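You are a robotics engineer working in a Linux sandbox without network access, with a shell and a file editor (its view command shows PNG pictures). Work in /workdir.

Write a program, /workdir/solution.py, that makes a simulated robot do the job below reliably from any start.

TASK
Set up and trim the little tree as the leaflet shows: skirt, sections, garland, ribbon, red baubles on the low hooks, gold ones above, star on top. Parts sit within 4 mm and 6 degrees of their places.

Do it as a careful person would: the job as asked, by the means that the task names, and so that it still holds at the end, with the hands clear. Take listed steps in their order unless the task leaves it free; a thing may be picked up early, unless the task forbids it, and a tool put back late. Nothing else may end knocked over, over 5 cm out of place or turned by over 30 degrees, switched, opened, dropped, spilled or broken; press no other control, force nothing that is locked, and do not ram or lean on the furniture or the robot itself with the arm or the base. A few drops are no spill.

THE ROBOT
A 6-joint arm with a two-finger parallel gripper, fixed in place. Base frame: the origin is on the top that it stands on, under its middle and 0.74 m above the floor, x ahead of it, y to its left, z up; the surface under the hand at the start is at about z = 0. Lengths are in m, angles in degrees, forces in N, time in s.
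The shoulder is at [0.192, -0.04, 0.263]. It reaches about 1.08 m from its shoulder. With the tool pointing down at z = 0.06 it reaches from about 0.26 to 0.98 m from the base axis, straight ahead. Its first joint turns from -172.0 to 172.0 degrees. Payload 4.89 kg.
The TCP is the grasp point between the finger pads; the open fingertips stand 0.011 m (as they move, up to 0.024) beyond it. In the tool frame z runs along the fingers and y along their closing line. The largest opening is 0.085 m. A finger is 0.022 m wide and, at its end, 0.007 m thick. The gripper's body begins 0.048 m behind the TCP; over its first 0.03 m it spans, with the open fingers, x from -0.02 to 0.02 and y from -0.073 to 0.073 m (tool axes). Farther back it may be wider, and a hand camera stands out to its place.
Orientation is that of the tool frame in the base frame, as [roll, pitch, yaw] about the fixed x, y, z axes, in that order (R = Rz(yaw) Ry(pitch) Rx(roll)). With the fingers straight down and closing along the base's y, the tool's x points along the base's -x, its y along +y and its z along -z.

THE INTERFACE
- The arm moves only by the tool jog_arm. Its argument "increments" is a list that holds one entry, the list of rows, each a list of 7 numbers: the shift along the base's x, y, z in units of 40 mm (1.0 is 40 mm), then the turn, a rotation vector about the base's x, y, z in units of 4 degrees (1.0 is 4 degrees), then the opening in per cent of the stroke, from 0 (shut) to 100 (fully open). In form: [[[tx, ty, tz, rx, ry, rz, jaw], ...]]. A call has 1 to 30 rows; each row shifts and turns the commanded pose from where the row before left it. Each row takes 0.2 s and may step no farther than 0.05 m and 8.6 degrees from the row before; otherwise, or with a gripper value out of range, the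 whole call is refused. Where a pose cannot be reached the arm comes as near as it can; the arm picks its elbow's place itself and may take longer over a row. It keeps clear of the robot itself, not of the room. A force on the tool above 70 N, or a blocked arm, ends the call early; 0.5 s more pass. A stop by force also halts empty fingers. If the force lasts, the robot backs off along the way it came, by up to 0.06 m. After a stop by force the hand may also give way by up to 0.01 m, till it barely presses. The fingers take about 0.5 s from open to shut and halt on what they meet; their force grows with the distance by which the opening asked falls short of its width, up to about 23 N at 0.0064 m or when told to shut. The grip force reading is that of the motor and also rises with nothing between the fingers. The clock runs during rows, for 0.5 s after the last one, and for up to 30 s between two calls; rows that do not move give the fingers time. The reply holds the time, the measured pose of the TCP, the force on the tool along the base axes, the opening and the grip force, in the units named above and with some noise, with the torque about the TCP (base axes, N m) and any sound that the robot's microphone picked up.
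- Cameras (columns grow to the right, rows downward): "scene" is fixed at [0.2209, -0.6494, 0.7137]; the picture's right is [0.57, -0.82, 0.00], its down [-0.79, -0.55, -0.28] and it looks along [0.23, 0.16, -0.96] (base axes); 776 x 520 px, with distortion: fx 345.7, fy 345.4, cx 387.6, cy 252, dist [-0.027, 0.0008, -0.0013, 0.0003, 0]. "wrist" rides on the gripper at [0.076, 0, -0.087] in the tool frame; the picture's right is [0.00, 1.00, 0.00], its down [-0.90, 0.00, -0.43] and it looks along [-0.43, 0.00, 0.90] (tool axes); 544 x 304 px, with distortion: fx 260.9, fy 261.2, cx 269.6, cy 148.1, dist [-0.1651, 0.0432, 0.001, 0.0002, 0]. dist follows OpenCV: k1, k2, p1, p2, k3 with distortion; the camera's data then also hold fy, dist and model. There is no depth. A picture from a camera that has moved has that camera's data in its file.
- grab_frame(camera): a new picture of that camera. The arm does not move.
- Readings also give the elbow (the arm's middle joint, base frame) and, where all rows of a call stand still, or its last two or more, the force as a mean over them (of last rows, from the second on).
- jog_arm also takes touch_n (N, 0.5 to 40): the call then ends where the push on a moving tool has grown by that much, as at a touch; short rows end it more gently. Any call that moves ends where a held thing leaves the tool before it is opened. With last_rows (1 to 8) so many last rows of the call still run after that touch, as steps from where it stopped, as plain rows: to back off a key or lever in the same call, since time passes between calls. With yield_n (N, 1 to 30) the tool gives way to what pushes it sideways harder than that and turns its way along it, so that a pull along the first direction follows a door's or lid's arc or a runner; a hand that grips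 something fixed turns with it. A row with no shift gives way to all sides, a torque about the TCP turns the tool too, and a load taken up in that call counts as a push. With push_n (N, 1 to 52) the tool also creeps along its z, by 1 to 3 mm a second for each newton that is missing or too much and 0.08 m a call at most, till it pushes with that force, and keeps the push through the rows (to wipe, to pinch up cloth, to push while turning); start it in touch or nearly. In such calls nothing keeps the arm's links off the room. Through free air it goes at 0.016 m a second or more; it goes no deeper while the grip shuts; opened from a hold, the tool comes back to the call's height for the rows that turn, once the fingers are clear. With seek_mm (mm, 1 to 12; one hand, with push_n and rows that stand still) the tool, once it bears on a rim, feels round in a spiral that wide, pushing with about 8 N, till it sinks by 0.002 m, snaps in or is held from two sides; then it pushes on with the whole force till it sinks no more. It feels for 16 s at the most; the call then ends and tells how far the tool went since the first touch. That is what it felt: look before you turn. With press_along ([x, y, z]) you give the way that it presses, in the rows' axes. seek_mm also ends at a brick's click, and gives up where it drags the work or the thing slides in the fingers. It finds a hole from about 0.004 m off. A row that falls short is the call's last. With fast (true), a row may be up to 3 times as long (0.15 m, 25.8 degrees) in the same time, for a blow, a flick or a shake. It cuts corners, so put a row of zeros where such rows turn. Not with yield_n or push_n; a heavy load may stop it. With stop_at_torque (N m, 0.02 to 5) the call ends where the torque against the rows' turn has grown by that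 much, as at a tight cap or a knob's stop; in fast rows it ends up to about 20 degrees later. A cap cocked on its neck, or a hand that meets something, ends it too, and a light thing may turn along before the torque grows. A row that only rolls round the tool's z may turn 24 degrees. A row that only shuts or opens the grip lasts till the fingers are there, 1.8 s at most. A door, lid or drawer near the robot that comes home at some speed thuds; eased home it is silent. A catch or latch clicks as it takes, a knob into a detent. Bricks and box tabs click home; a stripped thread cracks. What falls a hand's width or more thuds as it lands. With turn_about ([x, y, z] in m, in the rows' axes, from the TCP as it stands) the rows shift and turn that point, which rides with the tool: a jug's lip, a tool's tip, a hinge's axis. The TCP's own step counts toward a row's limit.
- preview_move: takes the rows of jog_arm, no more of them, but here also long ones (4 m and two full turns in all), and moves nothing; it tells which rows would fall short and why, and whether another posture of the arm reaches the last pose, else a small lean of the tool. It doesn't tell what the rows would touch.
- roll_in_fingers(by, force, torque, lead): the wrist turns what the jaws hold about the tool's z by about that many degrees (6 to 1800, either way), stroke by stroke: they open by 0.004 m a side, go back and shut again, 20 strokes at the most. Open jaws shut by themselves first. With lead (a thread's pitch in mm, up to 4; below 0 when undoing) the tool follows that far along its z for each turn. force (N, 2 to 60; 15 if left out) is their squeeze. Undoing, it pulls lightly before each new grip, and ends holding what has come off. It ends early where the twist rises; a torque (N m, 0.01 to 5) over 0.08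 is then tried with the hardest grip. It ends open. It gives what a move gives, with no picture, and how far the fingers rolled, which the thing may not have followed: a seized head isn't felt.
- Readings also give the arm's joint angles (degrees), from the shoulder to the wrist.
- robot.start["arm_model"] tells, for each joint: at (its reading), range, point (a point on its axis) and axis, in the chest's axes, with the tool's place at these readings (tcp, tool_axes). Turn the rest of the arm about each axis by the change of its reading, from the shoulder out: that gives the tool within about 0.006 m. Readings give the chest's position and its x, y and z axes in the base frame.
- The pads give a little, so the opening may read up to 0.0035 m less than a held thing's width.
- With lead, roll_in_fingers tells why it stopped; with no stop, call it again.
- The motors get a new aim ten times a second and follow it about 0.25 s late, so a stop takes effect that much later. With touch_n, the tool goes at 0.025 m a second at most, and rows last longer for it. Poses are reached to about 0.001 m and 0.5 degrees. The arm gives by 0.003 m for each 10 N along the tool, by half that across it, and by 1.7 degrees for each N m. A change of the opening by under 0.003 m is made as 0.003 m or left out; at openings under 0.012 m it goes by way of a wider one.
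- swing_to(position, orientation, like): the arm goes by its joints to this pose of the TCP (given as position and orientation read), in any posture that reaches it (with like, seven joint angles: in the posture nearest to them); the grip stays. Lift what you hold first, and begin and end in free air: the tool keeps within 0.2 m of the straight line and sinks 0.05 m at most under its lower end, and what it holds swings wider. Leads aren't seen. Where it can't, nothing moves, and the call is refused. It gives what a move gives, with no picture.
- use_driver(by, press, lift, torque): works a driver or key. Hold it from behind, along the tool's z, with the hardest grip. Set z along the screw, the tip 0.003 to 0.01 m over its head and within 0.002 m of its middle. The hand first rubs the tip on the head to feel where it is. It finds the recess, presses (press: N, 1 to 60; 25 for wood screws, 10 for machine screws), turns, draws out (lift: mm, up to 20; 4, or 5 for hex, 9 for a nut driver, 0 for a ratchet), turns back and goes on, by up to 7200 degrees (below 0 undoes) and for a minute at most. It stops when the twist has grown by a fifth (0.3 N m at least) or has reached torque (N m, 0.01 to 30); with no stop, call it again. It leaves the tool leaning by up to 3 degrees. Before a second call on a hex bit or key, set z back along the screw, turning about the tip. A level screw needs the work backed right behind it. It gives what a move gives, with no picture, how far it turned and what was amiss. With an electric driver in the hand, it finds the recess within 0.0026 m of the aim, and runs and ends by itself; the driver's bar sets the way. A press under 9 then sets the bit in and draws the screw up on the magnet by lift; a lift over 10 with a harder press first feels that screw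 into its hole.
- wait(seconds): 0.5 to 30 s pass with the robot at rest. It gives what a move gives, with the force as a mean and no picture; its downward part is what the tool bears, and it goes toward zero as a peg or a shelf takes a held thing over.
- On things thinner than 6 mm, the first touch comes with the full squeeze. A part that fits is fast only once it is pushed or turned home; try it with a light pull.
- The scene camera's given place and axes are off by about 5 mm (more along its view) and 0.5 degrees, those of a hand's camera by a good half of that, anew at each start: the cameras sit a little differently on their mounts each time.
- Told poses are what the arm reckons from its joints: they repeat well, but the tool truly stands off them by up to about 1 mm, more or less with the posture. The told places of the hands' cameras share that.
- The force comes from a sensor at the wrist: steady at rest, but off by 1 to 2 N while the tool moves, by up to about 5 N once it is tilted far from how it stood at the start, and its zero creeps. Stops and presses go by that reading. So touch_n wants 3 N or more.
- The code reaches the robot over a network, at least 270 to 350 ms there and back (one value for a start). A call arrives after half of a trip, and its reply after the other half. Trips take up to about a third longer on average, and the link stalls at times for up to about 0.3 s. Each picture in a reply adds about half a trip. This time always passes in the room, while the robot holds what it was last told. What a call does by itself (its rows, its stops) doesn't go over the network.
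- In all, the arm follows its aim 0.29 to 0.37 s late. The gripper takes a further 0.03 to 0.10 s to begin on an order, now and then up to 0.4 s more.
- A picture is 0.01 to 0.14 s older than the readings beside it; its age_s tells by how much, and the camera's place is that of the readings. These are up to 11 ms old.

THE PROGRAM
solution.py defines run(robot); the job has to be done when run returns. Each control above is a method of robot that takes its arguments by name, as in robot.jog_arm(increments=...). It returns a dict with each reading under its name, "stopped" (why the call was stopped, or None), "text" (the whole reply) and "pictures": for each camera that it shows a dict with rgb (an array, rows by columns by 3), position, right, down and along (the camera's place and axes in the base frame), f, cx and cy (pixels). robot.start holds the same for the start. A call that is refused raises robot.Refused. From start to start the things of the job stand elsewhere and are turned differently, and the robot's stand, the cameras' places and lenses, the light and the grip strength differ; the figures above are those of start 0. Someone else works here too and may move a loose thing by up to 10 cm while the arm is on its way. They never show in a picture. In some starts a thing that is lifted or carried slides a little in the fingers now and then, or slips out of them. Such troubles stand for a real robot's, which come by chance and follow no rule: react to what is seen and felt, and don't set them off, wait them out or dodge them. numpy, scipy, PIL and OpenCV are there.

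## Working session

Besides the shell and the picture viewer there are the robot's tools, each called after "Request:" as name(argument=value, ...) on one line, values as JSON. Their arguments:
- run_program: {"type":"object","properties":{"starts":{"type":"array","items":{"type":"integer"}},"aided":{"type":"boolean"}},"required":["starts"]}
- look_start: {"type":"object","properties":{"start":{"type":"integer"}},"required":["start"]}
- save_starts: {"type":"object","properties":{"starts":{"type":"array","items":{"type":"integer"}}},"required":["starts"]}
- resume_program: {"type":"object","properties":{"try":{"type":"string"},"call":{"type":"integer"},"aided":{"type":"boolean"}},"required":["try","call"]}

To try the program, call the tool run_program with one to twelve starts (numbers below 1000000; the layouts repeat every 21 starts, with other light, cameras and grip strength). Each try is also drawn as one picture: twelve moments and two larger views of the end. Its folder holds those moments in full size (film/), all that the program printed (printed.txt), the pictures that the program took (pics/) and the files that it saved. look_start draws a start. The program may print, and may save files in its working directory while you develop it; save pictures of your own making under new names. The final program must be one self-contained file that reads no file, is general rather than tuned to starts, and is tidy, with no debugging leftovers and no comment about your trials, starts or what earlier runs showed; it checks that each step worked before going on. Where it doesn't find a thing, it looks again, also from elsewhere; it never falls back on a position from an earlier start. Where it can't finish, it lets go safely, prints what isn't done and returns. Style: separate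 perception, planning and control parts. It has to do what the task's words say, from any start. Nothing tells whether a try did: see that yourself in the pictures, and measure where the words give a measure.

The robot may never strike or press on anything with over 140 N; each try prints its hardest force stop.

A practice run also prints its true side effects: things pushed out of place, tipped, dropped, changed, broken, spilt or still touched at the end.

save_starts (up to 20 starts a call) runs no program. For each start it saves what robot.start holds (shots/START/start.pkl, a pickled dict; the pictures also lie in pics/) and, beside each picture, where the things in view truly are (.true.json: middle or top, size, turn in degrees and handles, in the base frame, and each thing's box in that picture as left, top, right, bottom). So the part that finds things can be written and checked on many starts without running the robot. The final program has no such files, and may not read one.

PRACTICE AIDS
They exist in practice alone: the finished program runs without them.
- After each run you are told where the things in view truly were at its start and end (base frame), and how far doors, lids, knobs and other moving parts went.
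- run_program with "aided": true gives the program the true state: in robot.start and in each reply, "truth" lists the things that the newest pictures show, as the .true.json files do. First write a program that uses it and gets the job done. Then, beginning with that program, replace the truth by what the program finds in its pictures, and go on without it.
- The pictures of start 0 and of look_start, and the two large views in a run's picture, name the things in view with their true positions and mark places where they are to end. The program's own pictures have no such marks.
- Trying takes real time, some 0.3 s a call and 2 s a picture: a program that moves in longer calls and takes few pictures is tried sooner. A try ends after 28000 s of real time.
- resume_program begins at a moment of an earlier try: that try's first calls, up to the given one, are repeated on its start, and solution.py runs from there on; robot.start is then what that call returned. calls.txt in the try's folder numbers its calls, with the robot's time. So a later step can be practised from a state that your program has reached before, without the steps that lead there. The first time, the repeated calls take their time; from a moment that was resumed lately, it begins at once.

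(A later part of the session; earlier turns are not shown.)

```bash
cd /workdir; cat src/00_head.py src/10_geom.py src/30_plan.py
```

```text
"""Sets up and trims the little tree in the leaflet's order.

The file has four parts: the geometry of the robot and the kit, perception (wrist camera),
planning (reach and clearance) and control (the arm and the steps of the job).
Lengths are in metres and angles in degrees, in the base frame unless stated otherwise.
"""
from collections import Counter
from contextlib import suppress
from copy import copy
from dataclasses import dataclass, field, replace
from functools import cache, reduce
from itertools import compress, islice, product

import cv2
import numpy as np
from scipy import ndimage
from scipy.spatial.transform import Rotation, Slerp


# ======================================================================================
# Geometry
# ======================================================================================

UP = np.array([0.0, 0.0, 1.0])


def heading(angle):
    """Level unit vector(s) at this angle from the x axis."""
    a = np.radians(angle)
    return np.stack([np.cos(a), np.sin(a), np.zeros_like(a)], -1)


def bearing(v):
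    return float(np.degrees(np.arctan2(v[1], v[0])))


def wrap(angle, period=360.0):
    return (angle + period / 2) % period - period / 2


def unit(v):
    return v / np.linalg.norm(v, axis=-1, keepdims=True)


def spin(angle):
    """Rotation about the vertical."""
    return np.column_stack([heading(angle), heading(angle + 90), UP])


def turn(vector):
    """Rotation given as a vector in degrees."""
    return Rotation.from_rotvec(vector, degrees=True).as_matrix()


@dataclass(frozen=True)
class Frame:
    """A rigid placement. A part's frame has its origin at its foot and z along its axis."""
    p: np.ndarray
    R: np.ndarray = field(default_factory=lambda: np.eye(3))

    def __call__(self, points):
        return np.asarray(points, float) @ self.R.T + self.p

    def __matmul__(self, other):
        return Frame(self(other.p), self.R @ other.R)

    def inverse(self):
        return Frame(-self.R.T @ self.p, self.R.T)

    def shifted(self, by):
        return Frame(self.p + by, self.R)

    def raised(self, by):
        return self.shifted(by * UP)

    def backed(self, by):
        return self.shifted(-by * self.R[:, 2])

    @property
    def yaw(self):
        return bearing(self.R[:, 0])

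    @property
    def tilt(self):
        return float(np.degrees(np.arccos(np.clip(self.R[2, 2], -1, 1))))

    @property
    def on_table(self):
        return self.tilt < 0.1 and abs(self.p[2]) < 2e-4


def upright(p, yaw=0.0):
    return Frame(np.array(p, float), spin(yaw))


def turned(R):
    return Frame(np.zeros(3), R)


def stacked(frames):
    return np.array([f.p for f in frames]), np.array([f.R for f in frames])


def all_round(count):
    """Directions spread evenly over the sphere."""
    k = np.arange(count)
    z = 1 - (2 * k + 1) / count
    return np.sqrt(1 - z * z)[:, None] * heading(137.5 * k) + z[:, None] * UP


def hand_turns(yaw, lean, roll):
    return Rotation.from_euler("ZYX", np.stack([yaw, lean, roll + 180.0], -1), degrees=True).as_matrix()


def hand_pose(p, yaw, lean=0.0, roll=0.0):
    """The hand with its camera towards yaw. It leans to the camera's side if lean > 0; roll is about its x."""
    return Frame(np.array(p, float), hand_turns(yaw, lean, roll))


def hand_angles(pose):
    """Yaw, lean and roll as hand_pose takes them."""
    lean = float(np.degrees(np.arcsin(np.clip(-pose.R[2, 0], -1, 1))))
    rest = hand_pose(pose.p, pose.yaw, lean).R.T @ pose.R
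    return pose.yaw, lean, float(np.degrees(np.arctan2(rest[2, 1], rest[1, 1])))


# --- The robot ---

SHOULDER = np.array([0.06, 0.0, 0.263])          # on the first joint's axis
UPPER_ARM, FOREARM, WRIST_OFFSET, WRIST_LINK, TOOL_LENGTH = 0.425, 0.392, 0.134, 0.1, 0.242
JOINT_LOW = np.array([-150.0, -90.0, 14.0, -60.0, 22.0, -171.0])
JOINT_HIGH = np.array([60.0, 105.0, 158.0, 265.0, 158.0, 171.0])
MAST = np.array([-0.0875, -0.1667])
STROKE, EMPTY_GAP = 0.085, 0.0008
CAMERA_AT = np.array([0.076, 0.0, -0.087])       # in the tool frame
CAMERA_LOOKS = np.array([-0.43, 0.0, 0.903])
CAMERA_SLANT = 25.5
WORK_LOW, WORK_HIGH = np.array([-0.1, -1.15]), np.array([0.7, 0.25])     # the part of the table top that is searched


def fingertip(gap):
    """How far the fingertips stand beyond the TCP at this opening."""
    return float(np.sqrt(0.057 ** 2 - (gap / 2 - 0.0052) ** 2) - 0.0327)


def finger_blocks(gap):
    """The corners, in the tool frame, of blocks that cover what the wrist camera sees of the fingers."""
    g, tip = gap / 2, fingertip(gap)
    pad = [(x, g + y, tip - z) for x in (-0.011, 0.011) for y, z in ((0, 0), (0.007, 0), (0, 0.038), (0.014, 0.038), (0.013, 0.012))]
    knuckle = [(x, g + y, tip - z) for x in (-0.019, 0.019) for y, z in ((0.001, 0.038), (0.013, 0.036), (0.001, 0.052), (0.013, 0.052))]
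    knuckle += [(x, y, -0.062) for x in (-0.019, 0.019) for y in (0.007, 0.02)]
    lever = [(x, y, z) for x in (-0.014, 0.014) for y, z in ((g + 0.007, tip - 0.037), (g + 0.029, tip - 0.041), (0.07, -0.066 - 0.25 * g), (g + 0.007, -0.07))]
    return [np.array(block) * [1, side, 1] for block in (pad, knuckle, lever) for side in (-1, 1)]


# --- The kit ---

@dataclass(frozen=True)
class Kind:
    """outline: strokes (r0, z0, r1, z1, half thickness) revolved about the part's axis."""
    outline: tuple
    seat: float = 0.0          # height of its foot on the finished tree
    sleeve: float = 0.0        # how far it slides on to the part below
    middle: float = 0.0        # height of its middle
    period: float = 0.0        # the turn about its axis after which it looks the same; 0 if round
    hook: float = 0.0          # radius of the hooks' notches

    @property
    def radius(self):
        return max(max(r0, r1) + thick for r0, _, r1, _, thick in self.outline)


KINDS = {
    "stand": Kind(((0.048, 0.004, 0.015, 0.018, 0.004), (0, 0.02, 0, 0.06, 0.0095), (0, 0.06, 0, 0.088, 0.0063))),
    "skirt": Kind(((0.082, 0.002, 0.018, 0.024, 0.003), (0.014, 0.026, 0.014, 0.041, 0.003)), 0.001, 0.07, 0.012),
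    "large": Kind(((0.012, 0.045, 0.104, 0.008, 0.007), (0, 0.005, 0, 0.064, 0.0097),
                   (0, 0.06, 0, 0.092, 0.0063)), 0.0705, 0.025, 0.02, 90.0, 0.120),
    "garland": Kind(((0.064, 0.005, 0.064, 0.005, 0.005),), 0.104, 0.0, 0.005),
    "middle": Kind(((0.012, 0.039, 0.079, 0.008, 0.007), (0, 0.005, 0, 0.058, 0.0097),
                    (0, 0.06, 0, 0.086, 0.0063)), 0.1447, 0.025, 0.02, 90.0, 0.095),
    "ribbon": Kind(((0.050, 0.001, 0.044, 0.017, 0.0015),), 0.174, 0.0, 0.009),
    "small": Kind(((0.008, 0.05, 0.052, 0.008, 0.007), (0, 0.005, 0, 0.099, 0.005)), 0.2125, 0.025, 0.02, 360 / 13),
    "red": Kind(((0, 0.014, 0, 0.014, 0.014),), middle=0.014, period=180.0),
    "gold": Kind(((0, 0.014, 0, 0.014, 0.014),), middle=0.014, period=180.0),
    "star": Kind(((0, 0.009, 0, 0.02, 0.009), (0, 0.03, 0, 0.06, 0.006)), 0.294, 0.022, 0.048, 180.0),
}
SECTIONS, RINGS, BAUBLES = ("large", "middle", "small"), ("garland", "ribbon"), ("red", "gold")
TRINKETS = BAUBLES + ("star",)
TIER = {"red": "large", "gold": "middle"}
HOOK_NOTCH_Z, HOOK_TIP_OUT, HOOK_TIP_Z = 0.0042, 0.014, 0.0145
BALL_RADIUS, LOOP_Z, LOOP_RADIUS = 0.014, 0.044, 0.011
BAUBLE_LYING = Frame(BALL_RADIUS * UP, turn([104, 0, 0])) @ Frame(-BALL_RADIUS * UP)
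RIBBON_SLOPE = 22.0
RIBBON_INVERTED = Frame(0.018 * UP, turn([180, 0, 0]))
RING_RIM = {"garland": (0.069, 0.003), "ribbon": (0.0489, 0.007)}      # radius and height at which a fingertip can push it
STAR_CENTRE, STAR_RADIUS = 0.048, 0.030
STAR_LYING = Frame(np.array([0.0, 0.0, 0.009]), turn([94, 0, 0]))
TRAY_HALF = np.array([0.12, 0.048, 0.005])
POCKETS = [np.array([x, y, 0.006]) for y in (-0.023, 0.023) for x in (-0.092, -0.046, 0.0, 0.046)]      # red, then gold
TRAY_STAR = np.array([0.096, 0.0, 0.010])
LEAFLET_WIDTH, LEAFLET_HEIGHT, LEAFLET_LEAN = 0.42, 0.31, 30.0


@dataclass(eq=False)
class Part:
    name: str
    kind: str
    frame: Frame = None        # None while it is not known where it is
    seat: Frame = None         # its place in the tray's frame, while it is there
    hook: int = None           # the hook that it hangs on
    fitted: bool = False
    astray: bool = False       # it may be some way off its frame, and lie in any way

    @property
    def shape(self):
        return KINDS[self.kind]

    @property
    def middle(self):
        return self.frame(self.shape.middle * UP)


def free_pockets(baubles):
    return [pocket for pocket in POCKETS if not any(np.allclose(part.seat.p, pocket) for part in baubles)]


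@cache
def part_extras(kind):
    """Spheres round those features of a part that are not round about its axis."""
    shape = KINDS[kind]
    if shape.hook:
        wire = ((-0.008, 0.007), (0, HOOK_NOTCH_Z), (HOOK_TIP_OUT / 2, 0.0094), (HOOK_TIP_OUT, HOOK_TIP_Z))
        return [(*((shape.hook + out) * heading(a) + z * UP), 0.003) for a in (0, 90, 180, 270) for out, z in wire]
    if kind in BAUBLES:
        return [(LOOP_RADIUS * np.cos(a), 0, LOOP_Z + LOOP_RADIUS * np.sin(a), 0.002) for a in np.arange(8) * np.pi / 4]
    if kind == "star":
        return [(r * np.sin(a), 0, STAR_CENTRE + r * np.cos(a), thick)
                for a in np.arange(5) * 2 * np.pi / 5 for r, thick in ((0.028, 0.002), (0.017, 0.005))]
    return []


@cache
def part_spheres(kind):
    """Spheres in a part's own frame that cover it."""
    spheres = []
    for (r0, z0, r1, z1, thick), t in product(KINDS[kind].outline, (0.0, 0.5, 1.0)):
        r, z = r0 + t * (r1 - r0), z0 + t * (z1 - z0)
        spheres += [(*(r * heading(a) + z * UP), thick) for a in np.linspace(0, 360, 1 + int(r * 200), False)]
    return np.array(spheres + part_extras(kind))


class Relief:
    """The height of whatever is uppermost on the table."""
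    CELL = 0.003

    def __init__(self, parts, tray):
        axes = [np.arange(low, high, self.CELL) for low, high in zip(WORK_LOW, WORK_HIGH)]
        points = np.stack(np.meshgrid(*axes, 0.0, indexing="ij"), -1)[:, :, 0]
        self.top = np.zeros(points.shape[:2])
        if tray is not None:
            self.top[np.all(np.abs(tray.inverse()(points)) < TRAY_HALF, -1)] = 2 * TRAY_HALF[2]
        for part in parts:
            r = np.linalg.norm((points - part.frame.p)[..., :2], axis=-1)
            for r0, z0, r1, z1, thick in part.shape.outline:
                t = np.clip((r - r0) / (r1 - r0), 0, 1) if r1 != r0 else 1.0
                height = (part.frame.p[2] + z0 + t * (z1 - z0) + thick) * (np.abs(r - r0 - t * (r1 - r0)) < thick + 0.002)
                self.top = np.maximum(self.top, height)

    def __call__(self, points):
        cells = np.clip(np.round((points[..., :2] - WORK_LOW) / self.CELL).astype(int), 0, np.subtract(self.top.shape, 1))
        return self.top[cells[..., 0], cells[..., 1]]

# ======================================================================================
# Planning
# ======================================================================================

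FROM_ABOVE = -20.0         # the hand's lean at which the camera looks straight down
APPROACH = 0.045           # how far the hand goes straight before a grip


def solve_arm(p, R):
    """Joint angles and link points for many hand poses; NaN where a pose is out of reach."""
    z = R[:, :, 2]
    wrist = p - TOOL_LENGTH * z
    w = wrist - SHOULDER
    with np.errstate(invalid="ignore"):
        q1 = np.arctan2(w[:, 1], w[:, 0]) - np.arcsin(WRIST_OFFSET / np.hypot(w[:, 0], w[:, 1]))
        out, side = heading(np.degrees(q1)), heading(np.degrees(q1) + 90)
        q5 = np.arccos(np.sum(z * side, 1))
        slope = np.arctan2(np.sum(z * out, 1), z[:, 2]) % (2 * np.pi) - np.pi / 2
        link = np.sin(slope)[:, None] * out + np.cos(slope)[:, None] * UP
        reach, rise = np.sum((w - WRIST_LINK * link) * out, 1), (w - WRIST_LINK * link)[:, 2]
        q3 = np.arccos((reach ** 2 + rise ** 2 - UPPER_ARM ** 2 - FOREARM ** 2) / (2 * UPPER_ARM * FOREARM))
    q2 = np.arctan2(reach, rise) - np.arctan2(FOREARM * np.sin(q3), UPPER_ARM + FOREARM * np.cos(q3))
    q6 = np.arctan2(np.sum(np.cross(-link, R[:, :, 0]) * z, 1), np.sum(-link * R[:, :, 0], 1))
    angles = np.degrees(np.stack([q1, q2, q3, q2 + q3 - slope + np.pi / 2, q5, q6], 1))
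    elbow = SHOULDER + UPPER_ARM * (np.sin(q2)[:, None] * out + np.cos(q2)[:, None] * UP)
    return angles, (wrist, link, side, elbow)


def arm_spheres(wrist, link, side, elbow):
    """Spheres (poses, spheres, 4) round the wrist links, and round the forearm and upper arm."""
    def chain(a, b, r0, r1, n):
        t = np.linspace(0, 1, n)[None, :, None]
        return np.concatenate([a[:, None] * (1 - t) + b[:, None] * t,
                               np.broadcast_to(r0 + (r1 - r0) * t, (len(a), n, 1))], 2)
    knee = wrist - WRIST_LINK * link
    near = [chain(wrist, knee - 0.02 * link, 0.044, 0.044, 4), chain(knee, knee - 0.15 * side, 0.044, 0.044, 5)]
    far = [chain(knee - 0.127 * side, elbow, 0.042, 0.052, 11),
           chain(elbow + 0.14 * side, SHOULDER + 0.14 * side, 0.074, 0.078, 9)]
    return np.concatenate(near, 1), np.concatenate(far, 1)


def mast_room(p, wrist, link, side, elbow):
    """How much further the arm keeps from the mast on its stand than the robot demands."""
    knee = wrist - WRIST_LINK * link
    end = knee - 0.127 * side
    guards = [(p, 0.16), (end + (elbow - end) / 6, 0.105), (elbow + (end - elbow) / 6, 0.091)]
    guards += [(knee - along * side, 0.076) for along in (0.0, 0.075, 0.15)]
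    return np.min([np.linalg.norm(point[:, :2] - MAST, axis=1) - keep for point, keep in guards], 0)


def hand_spheres(gap):
    """Spheres in the tool frame that cover the fingers, the gripper's body and the camera."""
    g, tip = gap / 2, fingertip(gap)
    fingers, body = [], []
    for s in (-1, 1):
        for x in (-1, 1):
            fingers += [(0.0078 * x, s * (g + 0.0035), tip - 0.003 - 0.009 * k, 0.0036) for k in range(4)]
            fingers += [(0.004 * x, s * (g + 0.008), tip - back, 0.0047) for back in (0.012, 0.022, 0.032)]
            fingers += [(0.011 * x, s * (g + 0.008), tip - 0.046, 0.0085),
                        (0.005 * x, s * (g + 0.024), tip - 0.048, 0.008)]
        joint, driver = np.array([g + 0.024, tip - 0.048]), np.array([0.061, -0.072 - 0.25 * g])
        for t, x, radius in ((0.2, -0.005, 0.009), (0.2, 0.005, 0.009), (0.4, 0, 0.012), (0.7, 0, 0.012), (1.0, 0, 0.012)):
            y, z = joint + t * (driver - joint)
            body.append((x, s * y, z, radius))
        body += [(0, s * 0.018, -0.07, 0.022), (0, s * 0.018, -0.09, 0.025),
                 (-0.042, s * 0.008, -0.094, 0.016), (-0.042, s * 0.008, -0.11, 0.016)]
    body += [(0, 0, -z, 0.04) for z in np.arange(0.13, 0.28, 0.028)]
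    body += [(0.082, 0, -0.099, 0.021), (0.055, 0, -0.115, 0.014)]
    return np.array(fingers + body)


def load_spheres(kind, held):
    """Spheres in the tool frame that cover a part in the hand."""
    return placed_spheres(part_spheres(kind), *stacked([held]))[0]


class Obstacles:
    """Distances, up to FAR, from spheres to the table, the robot's stand, the leaflet, the tray and the parts."""
    FAR = 0.05

    def __init__(self, parts, tray=None, leaflet=None, ground=0.0):
        self.ground = ground
        self.boxes = [(upright([0.013, -0.04, 0.0845]), np.array([0.1395, 0.177, 0.0185]))]
        if tray is not None:
            self.boxes.append((tray.raised(TRAY_HALF[2]), TRAY_HALF))
        if leaflet is not None:
            sheet = leaflet @ Frame(np.zeros(3), turn([0, -LEAFLET_LEAN, 0])) @ upright([-0.02, 0, LEAFLET_HEIGHT / 2])
            self.boxes.append((sheet, np.array([0.025, LEAFLET_WIDTH / 2 + 0.015, LEAFLET_HEIGHT / 2 + 0.003])))
        self.parts = [part for part in parts if part.frame is not None]

    def clearance(self, spheres):
        """Least distance for each pose, given spheres as (poses, spheres, 4)."""
        points, radii = spheres[..., :3].reshape(-1, 3), spheres[..., 3].ravel()
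        best = points[:, 2].copy()
        for frame, half in self.boxes:
            d = np.abs((points - frame.p) @ frame.R) - half
            outside = np.maximum(d, 0)
            best = np.minimum(best, np.sqrt(np.einsum("ij,ij->i", outside, outside)) + np.minimum(d.max(1), 0))
        room = np.minimum((best - radii).reshape(spheres.shape[:2]).min(1), self.FAR)
        return np.minimum.reduce([room] + [part_clearance(part, spheres) for part in self.parts])


def part_clearance(part, spheres):
    """Least distance from one part for each pose, given spheres as (poses, spheres, 4)."""
    strokes, extras = np.array(part.shape.outline), np.array(part_extras(part.kind)).reshape(-1, 4)
    size = max(np.hypot(strokes[:, 0:4:2], strokes[:, 1:4:2]).max(), np.linalg.norm(extras[:, :3], axis=1).max(initial=0))
    offsets = spheres[..., :3] - part.frame.p
    near = np.einsum("nki,nki->nk", offsets, offsets) < (size + spheres[..., 3] + Obstacles.FAR) ** 2
    local = offsets[near] @ part.frame.R
    r, z = np.hypot(local[:, 0], local[:, 1]), local[:, 2]
    best = (pair_distances(local, extras[:, :3]) - extras[:, 3]).min(1, initial=1.0)
    for r0, z0, r1, z1, thick in strokes:
        dr, dz = r1 - r0, z1 - z0
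        t = np.clip(((r - r0) * dr + (z - z0) * dz) / (dr * dr + dz * dz + 1e-12), 0, 1)
        best = np.minimum(best, np.hypot(r - r0 - t * dr, z - z0 - t * dz) - thick)
    distances = np.full(near.shape, Obstacles.FAR)
    distances[near] = best - spheres[..., 3][near]
    return distances.min(1)


def pair_distances(a, b):
    squares = np.sum(a * a, -1)[..., :, None] + np.sum(b * b, -1)[..., None, :] - 2 * a @ np.swapaxes(b, -1, -2)
    return np.sqrt(np.maximum(squares, 0))


def placed_spheres(spheres, p, R):
    centres = spheres[:, :3] @ np.swapaxes(R, 1, 2) + p[:, None]
    return np.concatenate([centres, np.broadcast_to(spheres[:, 3:], (len(p), len(spheres), 1))], 2)


def clearances(poses, gap, obstacles, load=None, passing=False):
    """For each hand pose the least distance of robot and load from everything; -1 if out of reach.

    Poses that are only passed through may come nearer to the arm's own limits.
    """
    p, R = stacked(poses)
    angles, links = solve_arm(p, R)
    good = np.all((angles > JOINT_LOW) & (angles < JOINT_HIGH), 1) & (mast_room(p, *links) > (0.0 if passing else 0.008))
    result = np.full(len(poses), -1.0)
    if not good.any():
        return result
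    p, R = p[good], R[good]
    near, far = arm_spheres(*(link[good] for link in links))
    hand = placed_spheres(np.vstack([hand_spheres(gap)] + ([] if load is None else [load])), p, R)
    column = np.broadcast_to([[*SHOULDER[:2], z, 0.075] for z in (0.12, 0.17, 0.22, 0.28)], (len(p), 4, 4))
    own = np.concatenate([far, column], 1)
    to_self = pair_distances(hand[..., :3], own[..., :3]) - hand[..., 3:] - own[:, None, :, 3]
    room = np.minimum.reduce([obstacles.clearance(hand), (hand[..., 2] - hand[..., 3]).min(1) - obstacles.ground,
                              obstacles.clearance(np.concatenate([near, far], 1)) - 0.01])
    result[good] = np.where(to_self.min((1, 2)) > 0.015 - 0.004 * passing, room, -1)
    return result


def straight(a, b, step=0.01, angle=3.0):
    """Poses along the straight way from a (left out) to b."""
    spin_by = Rotation.from_matrix(b.R @ a.R.T).as_rotvec(degrees=True)
    n = int(np.ceil(max(np.linalg.norm(b.p - a.p) / step, np.linalg.norm(spin_by) / angle, 1)))
    t = np.arange(1, n + 1)[:, None] / n
    return [Frame(p, R @ a.R) for p, R in zip(a.p + t * (b.p - a.p), turn(t * spin_by))]


def polar(pose):
    """A hand pose as radius, azimuth, height, yaw from the azimuth, lean and roll."""
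    yaw, lean, roll = hand_angles(pose)
    wrist = pose.p - TOOL_LENGTH * pose.R[:, 2] - SHOULDER
    forbidden = bearing(wrist) - np.degrees(np.arcsin(min(1, WRIST_OFFSET / np.hypot(*wrist[:2]))))
    azimuth = bearing(pose.p - SHOULDER)
    return np.array([np.hypot(*(pose.p - SHOULDER)[:2]), azimuth, pose.p[2],
                     (yaw - forbidden) % 360 + forbidden - azimuth, lean, roll])


def polar_way(nodes):
    steps = []
    for a, b in zip(nodes, nodes[1:]):
        d = np.abs(b - a)
        length = np.linalg.norm([d[0], np.radians(d[1]) * max(a[0], b[0]), d[2]])
        n = int(np.ceil(max(length / 0.012, (d[1] + d[3]) / 6, d[4] / 5, d[5] / 5)))
        steps += [a + (b - a) * k / n for k in range(1, n + 1)]
    radius, azimuth, z, yaw, lean, roll = np.array(steps or nodes).T
    points = SHOULDER * [1, 1, 0] + radius[:, None] * heading(azimuth) + z[:, None] * UP
    return [Frame(p, R) for p, R in zip(points, hand_turns(azimuth + yaw, lean, roll))]


def candidate_ways(start, goal):
    """Nodes of ways from start to goal, the shortest first. They rise, swing wide, straighten the hand or sidestep."""
    a, b = polar(start), polar(goal)
    heights = [0.0] + [z for z in np.arange(0.08, 0.56, 0.04) if z > min(a[2], b[2])]
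    rng = np.random.default_rng(0)

    def nodes(first, last, height, radius, straighten):
        way = np.array([a, first, first, first, last, last, last, b])
        way[2:6, 2] = np.maximum(way[2:6, 2], height)
        if radius:
            way[3:5, 0] = radius
        if straighten:
            way[3:5, 4:] = 0.0
        return way

    def sidestep(pose):
        if rng.random() < 0.5:
            return polar(pose.backed(rng.choice([0.0, 0.0, 0.03, 0.06, 0.1])))
        return polar(pose.shifted(rng.uniform(0.02, 0.09) * heading(rng.uniform(0, 360)) + rng.uniform(0, 0.02) * UP))

    def length(way):
        steps = np.diff(way, axis=0)
        return np.linalg.norm(steps[:, :3] * [1, np.radians(a[0] + b[0]) / 2, 1], axis=1).sum() + 0.001 * np.abs(steps[:, 4]).sum()

    ways = [nodes(a, b, *style) for style in product(heights, (0, 0.55), (False, True))]
    ways += [nodes(sidestep(start), sidestep(goal), rng.choice(heights), rng.choice([0, 0, 0, 0.35, 0.42, 0.55, 0.7]), k % 3 == 0)
             for k in range(400)]
    return sorted(ways, key=length)


def clear_ways(start, goal, gap, obstacles, load=None):
    """Clear ways for the hand that go over or round things where they must: the roomy ones first, by length."""
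    ends = clearances([start, goal], gap, obstacles, load, True)
    if ends[1] <= -1:
        return

    def lack(way):
        """The share of the wanted room that the way lacks. Close to its ends it may be as near to things as they are."""
        points = np.array([pose.p for pose in way])
        wanted = np.minimum(*[max(room, -0.01) - 0.002 + 0.12 * np.linalg.norm(points - end.p, axis=1)
                              for room, end in zip(ends, (start, goal))]).clip(max=0.025)
        room = clearances(way, gap, obstacles, load, True)
        return np.inf if np.any(room < np.minimum(wanted, 0)) else np.max((wanted - room) / np.maximum(wanted, 0.004))

    narrow, least = [], np.inf
    for nodes in candidate_ways(start, goal):
        way = polar_way(nodes)[:-1] + [goal]
        angles, _ = solve_arm(*stacked([start] + way))
        if not np.all(np.abs(np.diff(angles, axis=0)) < 25) or lack(way[::4]) >= least:
            continue
        short = lack(way)
        if short <= 0:
            yield way
        elif short < least:
            narrow, least = [way] + narrow, short
    yield from narrow


def viewing_poses(target, distance, yaw, lean, obstacles, loose_yaw=None):
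    """Clear hand poses from which the camera sees the target above the fingers, the best first.

    They look as nearly as they can like a hand at yaw and lean. With loose_yaw only the line of sight
    counts, and the hand rather stays near that yaw.
    """
    sight = CAMERA_AT + distance * turn([0, 6, 0]) @ CAMERA_LOOKS
    poses = [hand_pose(target, yaw + a, b) for a in np.arange(-180, 180, 15) for b in lean % 10 + np.arange(-60, 51, 10)]
    poses = [pose.shifted(-pose.R @ sight) for pose in poses]
    line_of_sight, wanted = unit(sight - CAMERA_AT), hand_pose(target, yaw, lean)

    def cost(pose):
        askew = np.degrees(np.linalg.norm((pose.R - wanted.R) @ line_of_sight))
        return askew + (0.5 * abs(wrap(pose.yaw - yaw)) if loose_yaw is None else 0.04 * abs(wrap(pose.yaw - loose_yaw)))

    rooms = np.minimum(clearances(poses, 0.0, obstacles), clearances(poses, STROKE, obstacles))
    return sorted((pose for pose, room in zip(poses, rooms) if room > 0.022), key=cost)


def slanting_poses(target, distance, yaw, obstacles, blinds):
    """Clear hand poses that look down aslant at a target, the best first: near this yaw, and with no blinds in the way."""
    poses = [pose for further in (0.0, 0.05) for pose in viewing_poses(target, distance + further, yaw, FROM_ABOVE, obstacles)]
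    if not poses:
        return []
    lines = np.array([pose(CAMERA_AT) - target for pose in poses])
    rays = target + unit(lines)[:, None] * np.arange(0.03, 0.2, 0.01)[:, None]
    hidden = blinds.clearance(np.concatenate([rays, np.zeros_like(rays[..., :1])], -1)) < 0.012
    costs = 100 * hidden + np.abs(np.degrees(np.arccos(unit(lines)[:, 2])) - 40) + 600 * np.linalg.norm(lines, axis=1)
    costs += [0.05 * abs(wrap(pose.yaw - yaw)) + 0.3 * abs(hand_angles(pose)[1]) for pose in poses]
    return [poses[k] for k in np.argsort(costs)]


def checking_views(part, axis):
    """Target, distance, yaw and lean of the views in which a part on the tree can be checked."""
    if part.kind in BAUBLES:
        outward = bearing(part.frame.p - axis)
        return [(part.frame(0.05 * UP), 0.22, outward, 30)] + [(part.middle, 0.2, outward + side, 25) for side in (25, -25)]
    if part.kind == "star":
        return [(part.middle, 0.22, part.frame.yaw + side, 30) for side in (90, 270, 60, 240)]
    if part.kind == "small":
        return [(part.frame(0.03 * UP), 0.3, yaw, 30) for yaw in (180, 90, 0, -90)]
    return [(part.frame.p, 0.2 + 1.1 * part.shape.radius, 90 * k, FROM_ABOVE + 12 * k) for k in range(4)]


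def effort(a, b):
    """Roughly how far the hand has to go between two poses, in metres."""
    d = polar(b) - polar(a)
    return float(np.linalg.norm(b.p - a.p) + 0.002 * (abs(d[1] + d[3]) + abs(d[4]) + abs(d[5])))
```

```bash
cd /workdir; cat src/40_arm.py src/50_worker.py
```

```text
# ======================================================================================
# Control
# ======================================================================================

class Failure(Exception):
    """A step did not work as planned."""


class Arm:
    """Turns ways and grips into the robot's calls and keeps its newest readings."""

    def __init__(self, robot):
        self.robot = robot
        self.reading = robot.start
        self.opening = min(self.gap, STROKE)
        self.aim = self.pose

    @property
    def pose(self):
        R = Rotation.from_euler("xyz", self.reading["orientation"], degrees=True).as_matrix()
        return Frame(np.array(self.reading["position"], float), R)

    @property
    def gap(self):
        return float(self.reading["finger_gap"])

    @property
    def force(self):
        return np.array(self.reading["wrist_force"], float)

    def rows(self, poses):
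        rows = []
        for last, pose in zip([self.aim] + poses, poses):
            spin_by = Rotation.from_matrix(pose.R @ last.R.T).as_rotvec(degrees=True)
            rows.append([float(v) for v in (*((pose.p - last.p) / 0.04), *(spin_by / 4), 100 * self.opening / STROKE)])
        return rows

    def can_follow(self, way, then=()):
        """Whether the robot itself finds a way, and the poses that follow it, to be in its reach."""
        poses = [way[k] for k in np.unique(np.linspace(0, len(way) - 1, 30 - len(then)).round().astype(int))]
        try:
            return "fall short" not in self.robot.preview_move(increments=[self.rows(poses + list(then))])["text"]
        except self.robot.Refused:
            return False

    def jog(self, poses, **options):
        """One row for each pose. Tells whether all rows ran."""
        rows = self.rows(poses)
        for first in range(0, len(rows), 30):
            self.reading = self.robot.jog_arm(increments=[rows[first:first + 30]], **options)
            if self.reading["stopped"]:
                self.aim = self.pose
                return False
        self.aim = poses[-1]
        return True

    def follow(self, way, step=0.04, angle=7.5):
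        """Runs along a way, starting and stopping smoothly."""
        poses = [self.aim] + list(way)
        turns = Rotation.from_matrix([f.R for f in poses])
        points = np.array([f.p for f in poses])
        cost = np.maximum(np.linalg.norm(np.diff(points, axis=0), axis=1) / step,
                          np.degrees((turns[1:] * turns[:-1].inv()).magnitude()) / angle) + 1e-6
        marks = np.concatenate([[0], np.cumsum(cost)])
        n = int(np.ceil(marks[-1] + 2))
        pace = np.minimum(np.minimum(np.arange(1, n + 1), np.arange(n, 0, -1)) / 3, 1)
        at = np.minimum(np.cumsum(pace) / pace.sum(), 1) * marks[-1]
        rows = [Frame(np.array([np.interp(s, marks, points[:, k]) for k in range(3)]), R)
                for s, R in zip(at, Slerp(marks, turns)(at).as_matrix())]
        return self.jog(rows + rows[-1:])

    def reckon(self):
        """In free air the measured pose is the commanded one: this takes out what has crept in."""
        self.aim = self.pose

    def move(self, pose, step=0.02):
        return self.follow([pose], step, 5.0)

    def feel(self, pose, force, step=0.0015):
        """Creeps straight to a pose. Tells whether it met something on the way."""
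        way = straight(self.aim, pose, step)
        return not self.jog(way, touch_n=force)

    def grip(self, opening):
        self.opening = float(np.clip(opening, 0, STROKE))
        self.jog([self.aim])

    def rest(self):
        """The force on the tool at rest."""
        self.reading = self.robot.wait(seconds=0.5)
        return self.force

    def picture(self):
        return self.robot.grab_frame(camera="wrist")["pictures"]["wrist"]



class Worker:
    """Moves the hand among the things of the scene, looks at them, and takes and carries them."""

    def __init__(self, robot):
        self.arm = Arm(robot)
        self.scene = Scene()
        self.camera = Camera()
        self.ground = 0.0      # nothing is planned below this height
        self.carried = None    # the part in the hand
        self.planned = self.grip = None    # how it was to be gripped, and how it is
        self.origin = None     # where it rested before
        self.spent = set()     # pairs of part and grip that have failed

    # --- Moving ---

    def obstacles(self, *without):
        parts = [part for part in self.scene.parts.values() if part is not self.carried and part not in without]
        return Obstacles(parts, self.scene.tray, self.scene.leaflet, self.ground)

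    @property
    def load(self):
        return self.carried and load_spheres(self.carried.kind, self.grip.held)

    def check_hold(self):
        """Raises a failure if the carried part has left the fingers."""
        part = self.carried
        if part and self.arm.gap < EMPTY_GAP:
            part.frame, part.astray, self.carried = upright((self.arm.pose @ self.grip.held).p * [1, 1, 0]), True, None
            raise Failure(f"the {part.name} slipped out of the fingers")

    def go(self, way, step=0.04, angle=7.5):
        """Runs along a way through free air, and checks that the hand and its load have arrived."""
        arm = self.arm
        arrived = arm.follow(way, step, angle)
        if not arrived or np.linalg.norm(arm.pose.p - way[-1].p) > 0.0012:
            arm.rest()
        arm.reckon()
        self.check_hold()
        if not arrived or np.linalg.norm(arm.pose.p - way[-1].p) > 0.003:
            raise Failure("the hand was held up on its way")

    def feel(self, pose, force, step=0.0015):
        """Creeps to a pose. If it meets something, tells how far short of the pose the hand is then."""
        met = self.arm.feel(pose, force, step)
        self.check_hold()
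        short = float(np.linalg.norm(self.arm.pose.p - pose.p))
        return short if met or short > 0.003 else 0.0

    def way_to(self, goal, then=()):
        """A clear way that the robot agrees to, with the poses that are to follow it; None if there is none."""
        gap = self.arm.gap if self.carried else max(self.arm.gap, self.arm.opening)
        ways = clear_ways(self.arm.pose, goal, gap, self.obstacles(), self.load)
        return next((way for way in islice(ways, 5) if self.arm.can_follow(way, then)), None)

    def withdraw(self):
        """Takes the hand a little away from whatever it is near."""
        self.arm.reckon()
        pose = self.arm.pose
        ways = [straight(pose, end, 0.005) for end in (pose.raised(0.04), pose.backed(0.04), pose.backed(0.03).raised(0.02))]
        best = max(ways, key=lambda way: np.minimum(clearances(way, self.arm.gap, self.obstacles(), self.load, True), 0.01).mean())
        self.feel(best[-1], 10, 0.005)
        self.arm.reckon()

    def push(self, point, direction, distance):
        """Pushes a light thing, by about this distance, with the side of the shut fingers till they are at the point."""
        self.arm.opening = 0.0
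        for stroke in pushing_ways(point, direction, distance + 0.008, self.obstacles()):
            way = self.way_to(stroke[0], stroke[1:])
            if way:
                self.go(way)
                if not self.feel(stroke[-2], 5, 0.003):
                    self.feel(stroke[-1], 6, 0.0007)
                return self.go(stroke[-2::-1], 0.006, 5)
        raise Failure("there is no room to push")

    # --- Looking ---

    def look(self):
        return View(self.arm.picture(), self.arm.pose, self.arm.gap, self.camera)

    def look_from(self, poses):
        way = next(filter(None, map(self.way_to, poses[:24:3])), None)
        if way is None:
            raise Failure("there is no place to look from")
        self.go(way)
        return self.look()

    def look_at(self, target, distance, yaw=0.0, lean=FROM_ABOVE, keep_yaw=False):
        loose_yaw = None if keep_yaw else self.arm.pose.yaw
        return self.look_from(viewing_poses(np.array(target), distance, yaw, lean, self.obstacles(), loose_yaw))

    def look_round(self, part, distance, count):
        """Slanting views of a loose part from different sides."""
        poses, views = slanting_poses(part.middle, distance, self.arm.pose.yaw, self.obstacles(), self.obstacles(part)), []
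        while len(views) < count:
            views.append(self.look_from(poses))
            poses = [pose for pose in poses if np.linalg.norm(pose(CAMERA_AT) - views[-1].eye.p) > 0.6 * distance]
        return views

    def overview(self, yaw, x=0.33):
        return [self.look_at([x, y, 0], 0.48, yaw, -10, True) for y in (-0.8, -0.45, -0.1)]

    def survey(self):
        """Finds the leaflet and the kit from high up, and calibrates the camera on the stand."""
        scene, stand = self.scene, self.scene.parts["stand"]
        self.go([self.arm.pose.raised(max(0.0, 0.37 - self.arm.pose.p[2]))])
        self.ground = LEAFLET_HEIGHT * np.cos(np.radians(LEAFLET_LEAN)) - 0.02
        for yaw, x in ((180, 0.33), (90, 0.25), (-90, 0.4)):
            views = self.overview(yaw, x)
            if scene.spot_kit(views):
                break
        for sideways in ((-0.55, -0.75), (-0.9, -0.7, -0.5), (-0.6, -0.4, -0.2)):
            scene.leaflet = scene.leaflet or find_leaflet([self.look_at([0.05, y, 0.08], 0.5, 0, 15, True) for y in sideways])
        if scene.leaflet is None or any(part.frame is None for part in scene.parts.values()):
            raise Failure("the leaflet or some of the kit is not to be seen")
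        self.ground = 0.0
        for _ in range(3):
            close = [self.look_at(stand.frame.p, 0.25, yaw, 0, True) for yaw in (0, 90, 180, -120)]
            if calibrate([(stand, close)] + [(part, views) for part in scene.of_kind("skirt", "garland")]) > LEAST_SHARE["stand"]:
                stand.fitted = True
                scene.spot_kit(views)
                return
            self.locate(stand)
        raise Failure("the stand cannot be measured")

    def locate(self, part):
        """Measures a loose part from close by. Where it is no longer in its place, it is sought further afield."""
        for _ in range(4):
            before = part.middle
            if not self.sight(part):
                self.search(part)
            elif np.linalg.norm(part.middle - before) < 0.02:
                return
        raise Failure(f"the {part.name} cannot be made out")

    def sight(self, part):
        """Looks for a loose part about where it was. Tells whether it was found."""
        scene, before = self.scene, part.middle
        distance = 0.19 if part.kind in TRINKETS else 0.2 + 1.1 * part.shape.radius
        if part.seat is not None:
            if not scene.spot_tray([self.look_at(scene.tray.p, 0.26)], scene.tray.p, 0.13):
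                return False
            if not part.astray or np.linalg.norm(part.middle - before) > 0.005:
                return True
        elif not part.astray:
            if part.kind in TRINKETS or scene.spot_level(part, [self.look_at(part.frame.p, distance)], before, 0.13):
                return True
        views = self.look_round(part, distance, 3)
        if part.seat is not None and scene.refine(part, views):
            return True
        part.seat = None
        return scene.spot_fallen(part, views, before, 0.13, closely=True)

    def search(self, part):
        """Seeks a loose part, or the tray that it is in: round its last place, under the tree and all over the table."""
        scene, foot = self.scene, self.scene.parts["stand"].frame.p

        def spot(views, *where):
            return scene.spot_tray(views, *where) if part.seat is not None else scene.spot_fallen(part, views, *where)

        if spot(self.look_round(part, 0.38, 2), part.middle, 0.25):
            return
        for yaw in range(0, 360, 90) if part.kind in TRINKETS else ():
            if spot([self.look_at(foot + 0.08 * heading(yaw), 0.3, yaw + side, 30) for side in (-25, 25)], foot, 0.25):
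                return
        if not any(spot(self.overview(yaw), *EVERYWHERE) for yaw in (180, 90)):
            raise Failure(f"the {part.name} is not to be found")

    # --- Handling ---

    def choose_grip(self, part, grips, entries):
        """A grip with which the part can be taken, carried and set in its place, and the way to it; None if there is none."""
        obstacles = self.obstacles(part)
        grips = [grip for grip in grips if (part, grip) not in self.spent] or grips
        for _, grip in rank_grips(part, grips, entries, obstacles, 10):
            hand = part.frame @ grip.hand
            taking = [hand] + leaving_poses(part, hand)
            self.arm.opening = grip.opening
            way = self.way_to(hand.backed(APPROACH), taking)
            for entry in rank_entries(entries, grip, obstacles, hand)[:3 * bool(way)]:
                placing = placing_poses(entry, grip)
                carrying = next(clear_ways(taking[-1], placing[0], grip.width, obstacles, load_spheres(part.kind, grip.held)), None)
                if carrying and self.arm.can_follow(way + taking + carrying, placing):
                    return grip, way
        return None

    def take(self, part, choice):
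        """Grips a part, lifts it and measures how it sits in the hand."""
        if choice is None:
            raise Failure(f"there is no way to grip the {part.name}")
        arm, (grip, way) = self.arm, choice
        try:
            self.go(way)
            short = self.close_on(part, grip)
        except Failure:
            part.astray = True
            self.spent.add((part, grip))
            raise
        self.carried, self.origin = part, part.frame
        self.planned, self.grip = grip, replace(grip, hand=grip.hand.backed(short))
        leaving = leaving_poses(part, arm.aim)
        part.seat, part.hook, part.fitted = None, None, False
        self.go(leaving, 0.006)
        self.gauge()

    def close_on(self, part, grip):
        """Looks once more, goes in and shuts the fingers. Tells how far short of the planned grip they are."""
        if not self.scene.refine(part, [self.look()]):
            raise Failure(f"the {part.name} is not where it was")
        hand = part.frame @ grip.hand
        if self.feel(hand.backed(0.02), 5, 0.004) or (short := self.feel(hand, 5)) > 0.005:
            raise Failure(f"the hand met something on its way to the {part.name}")
        self.arm.grip(0)
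        if abs(self.arm.gap - grip.width) > 0.003 or self.arm.gap < EMPTY_GAP:
            self.arm.grip(grip.opening)
            raise Failure(f"the fingers missed the {part.name}")
        return short

    def gauge(self):
        """Measures how the carried part sits in the hand."""
        part = self.carried
        if abs(self.arm.gap - self.grip.width) > 0.006:
            raise Failure(f"the {part.name} has shifted in the fingers")
        view = self.look()
        near, far = (measure_held(view, part.kind, self.grip.held, wider) for wider in (1.0, 3.0))
        fix = far if far.hits > 2 * near.hits + 2 else near
        if convincing(fix, part.kind):
            self.grip = replace(self.grip, hand=fix.frame.inverse())

    def hand_for(self, frame):
        return frame @ self.grip.hand

    def bring(self, entries):
        """Carries the part to the start of the first of these entries that can be reached."""
        for entry in entries[:6]:
            placing = placing_poses(entry, self.grip)
            way = self.way_to(placing[0], placing[1:])
            if way:
                self.go(way)
                self.gauge()
                return entry
        raise Failure(f"there is no way to carry the {self.carried.name}")

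    def fetch(self, part, choice, entries):
        """Takes a part and brings it to the best of these entries."""
        self.take(part, choice)
        return self.bring(rank_entries(entries, self.grip, self.obstacles(), self.arm.pose))

    def let_go(self, sink=0.0):
        """Opens the fingers and draws them back. With sink, they first loosen and let the part slide that far down."""
        part, arm = self.carried, self.arm
        self.check_hold()
        part.frame, part.astray, self.carried = arm.pose @ self.grip.held, True, None
        if sink:
            arm.grip(self.grip.width + 0.003)
            self.feel(arm.aim.raised(-sink), 5)
        arm.grip(self.grip.release)
        self.go([arm.aim.backed(self.grip.retreat)], 0.008, 5)

    def put_back(self):
        """Sets the carried part down where it was taken or, if there is no way there, under the hand."""
        above = self.origin.raised(0.03)
        way = self.way_to(self.hand_for(above)) or self.way_to(above @ self.planned.hand)
        if way:
            self.go(way)
        self.feel(self.arm.pose.raised(-self.arm.pose.p[2]), 5)
        self.let_go()
```

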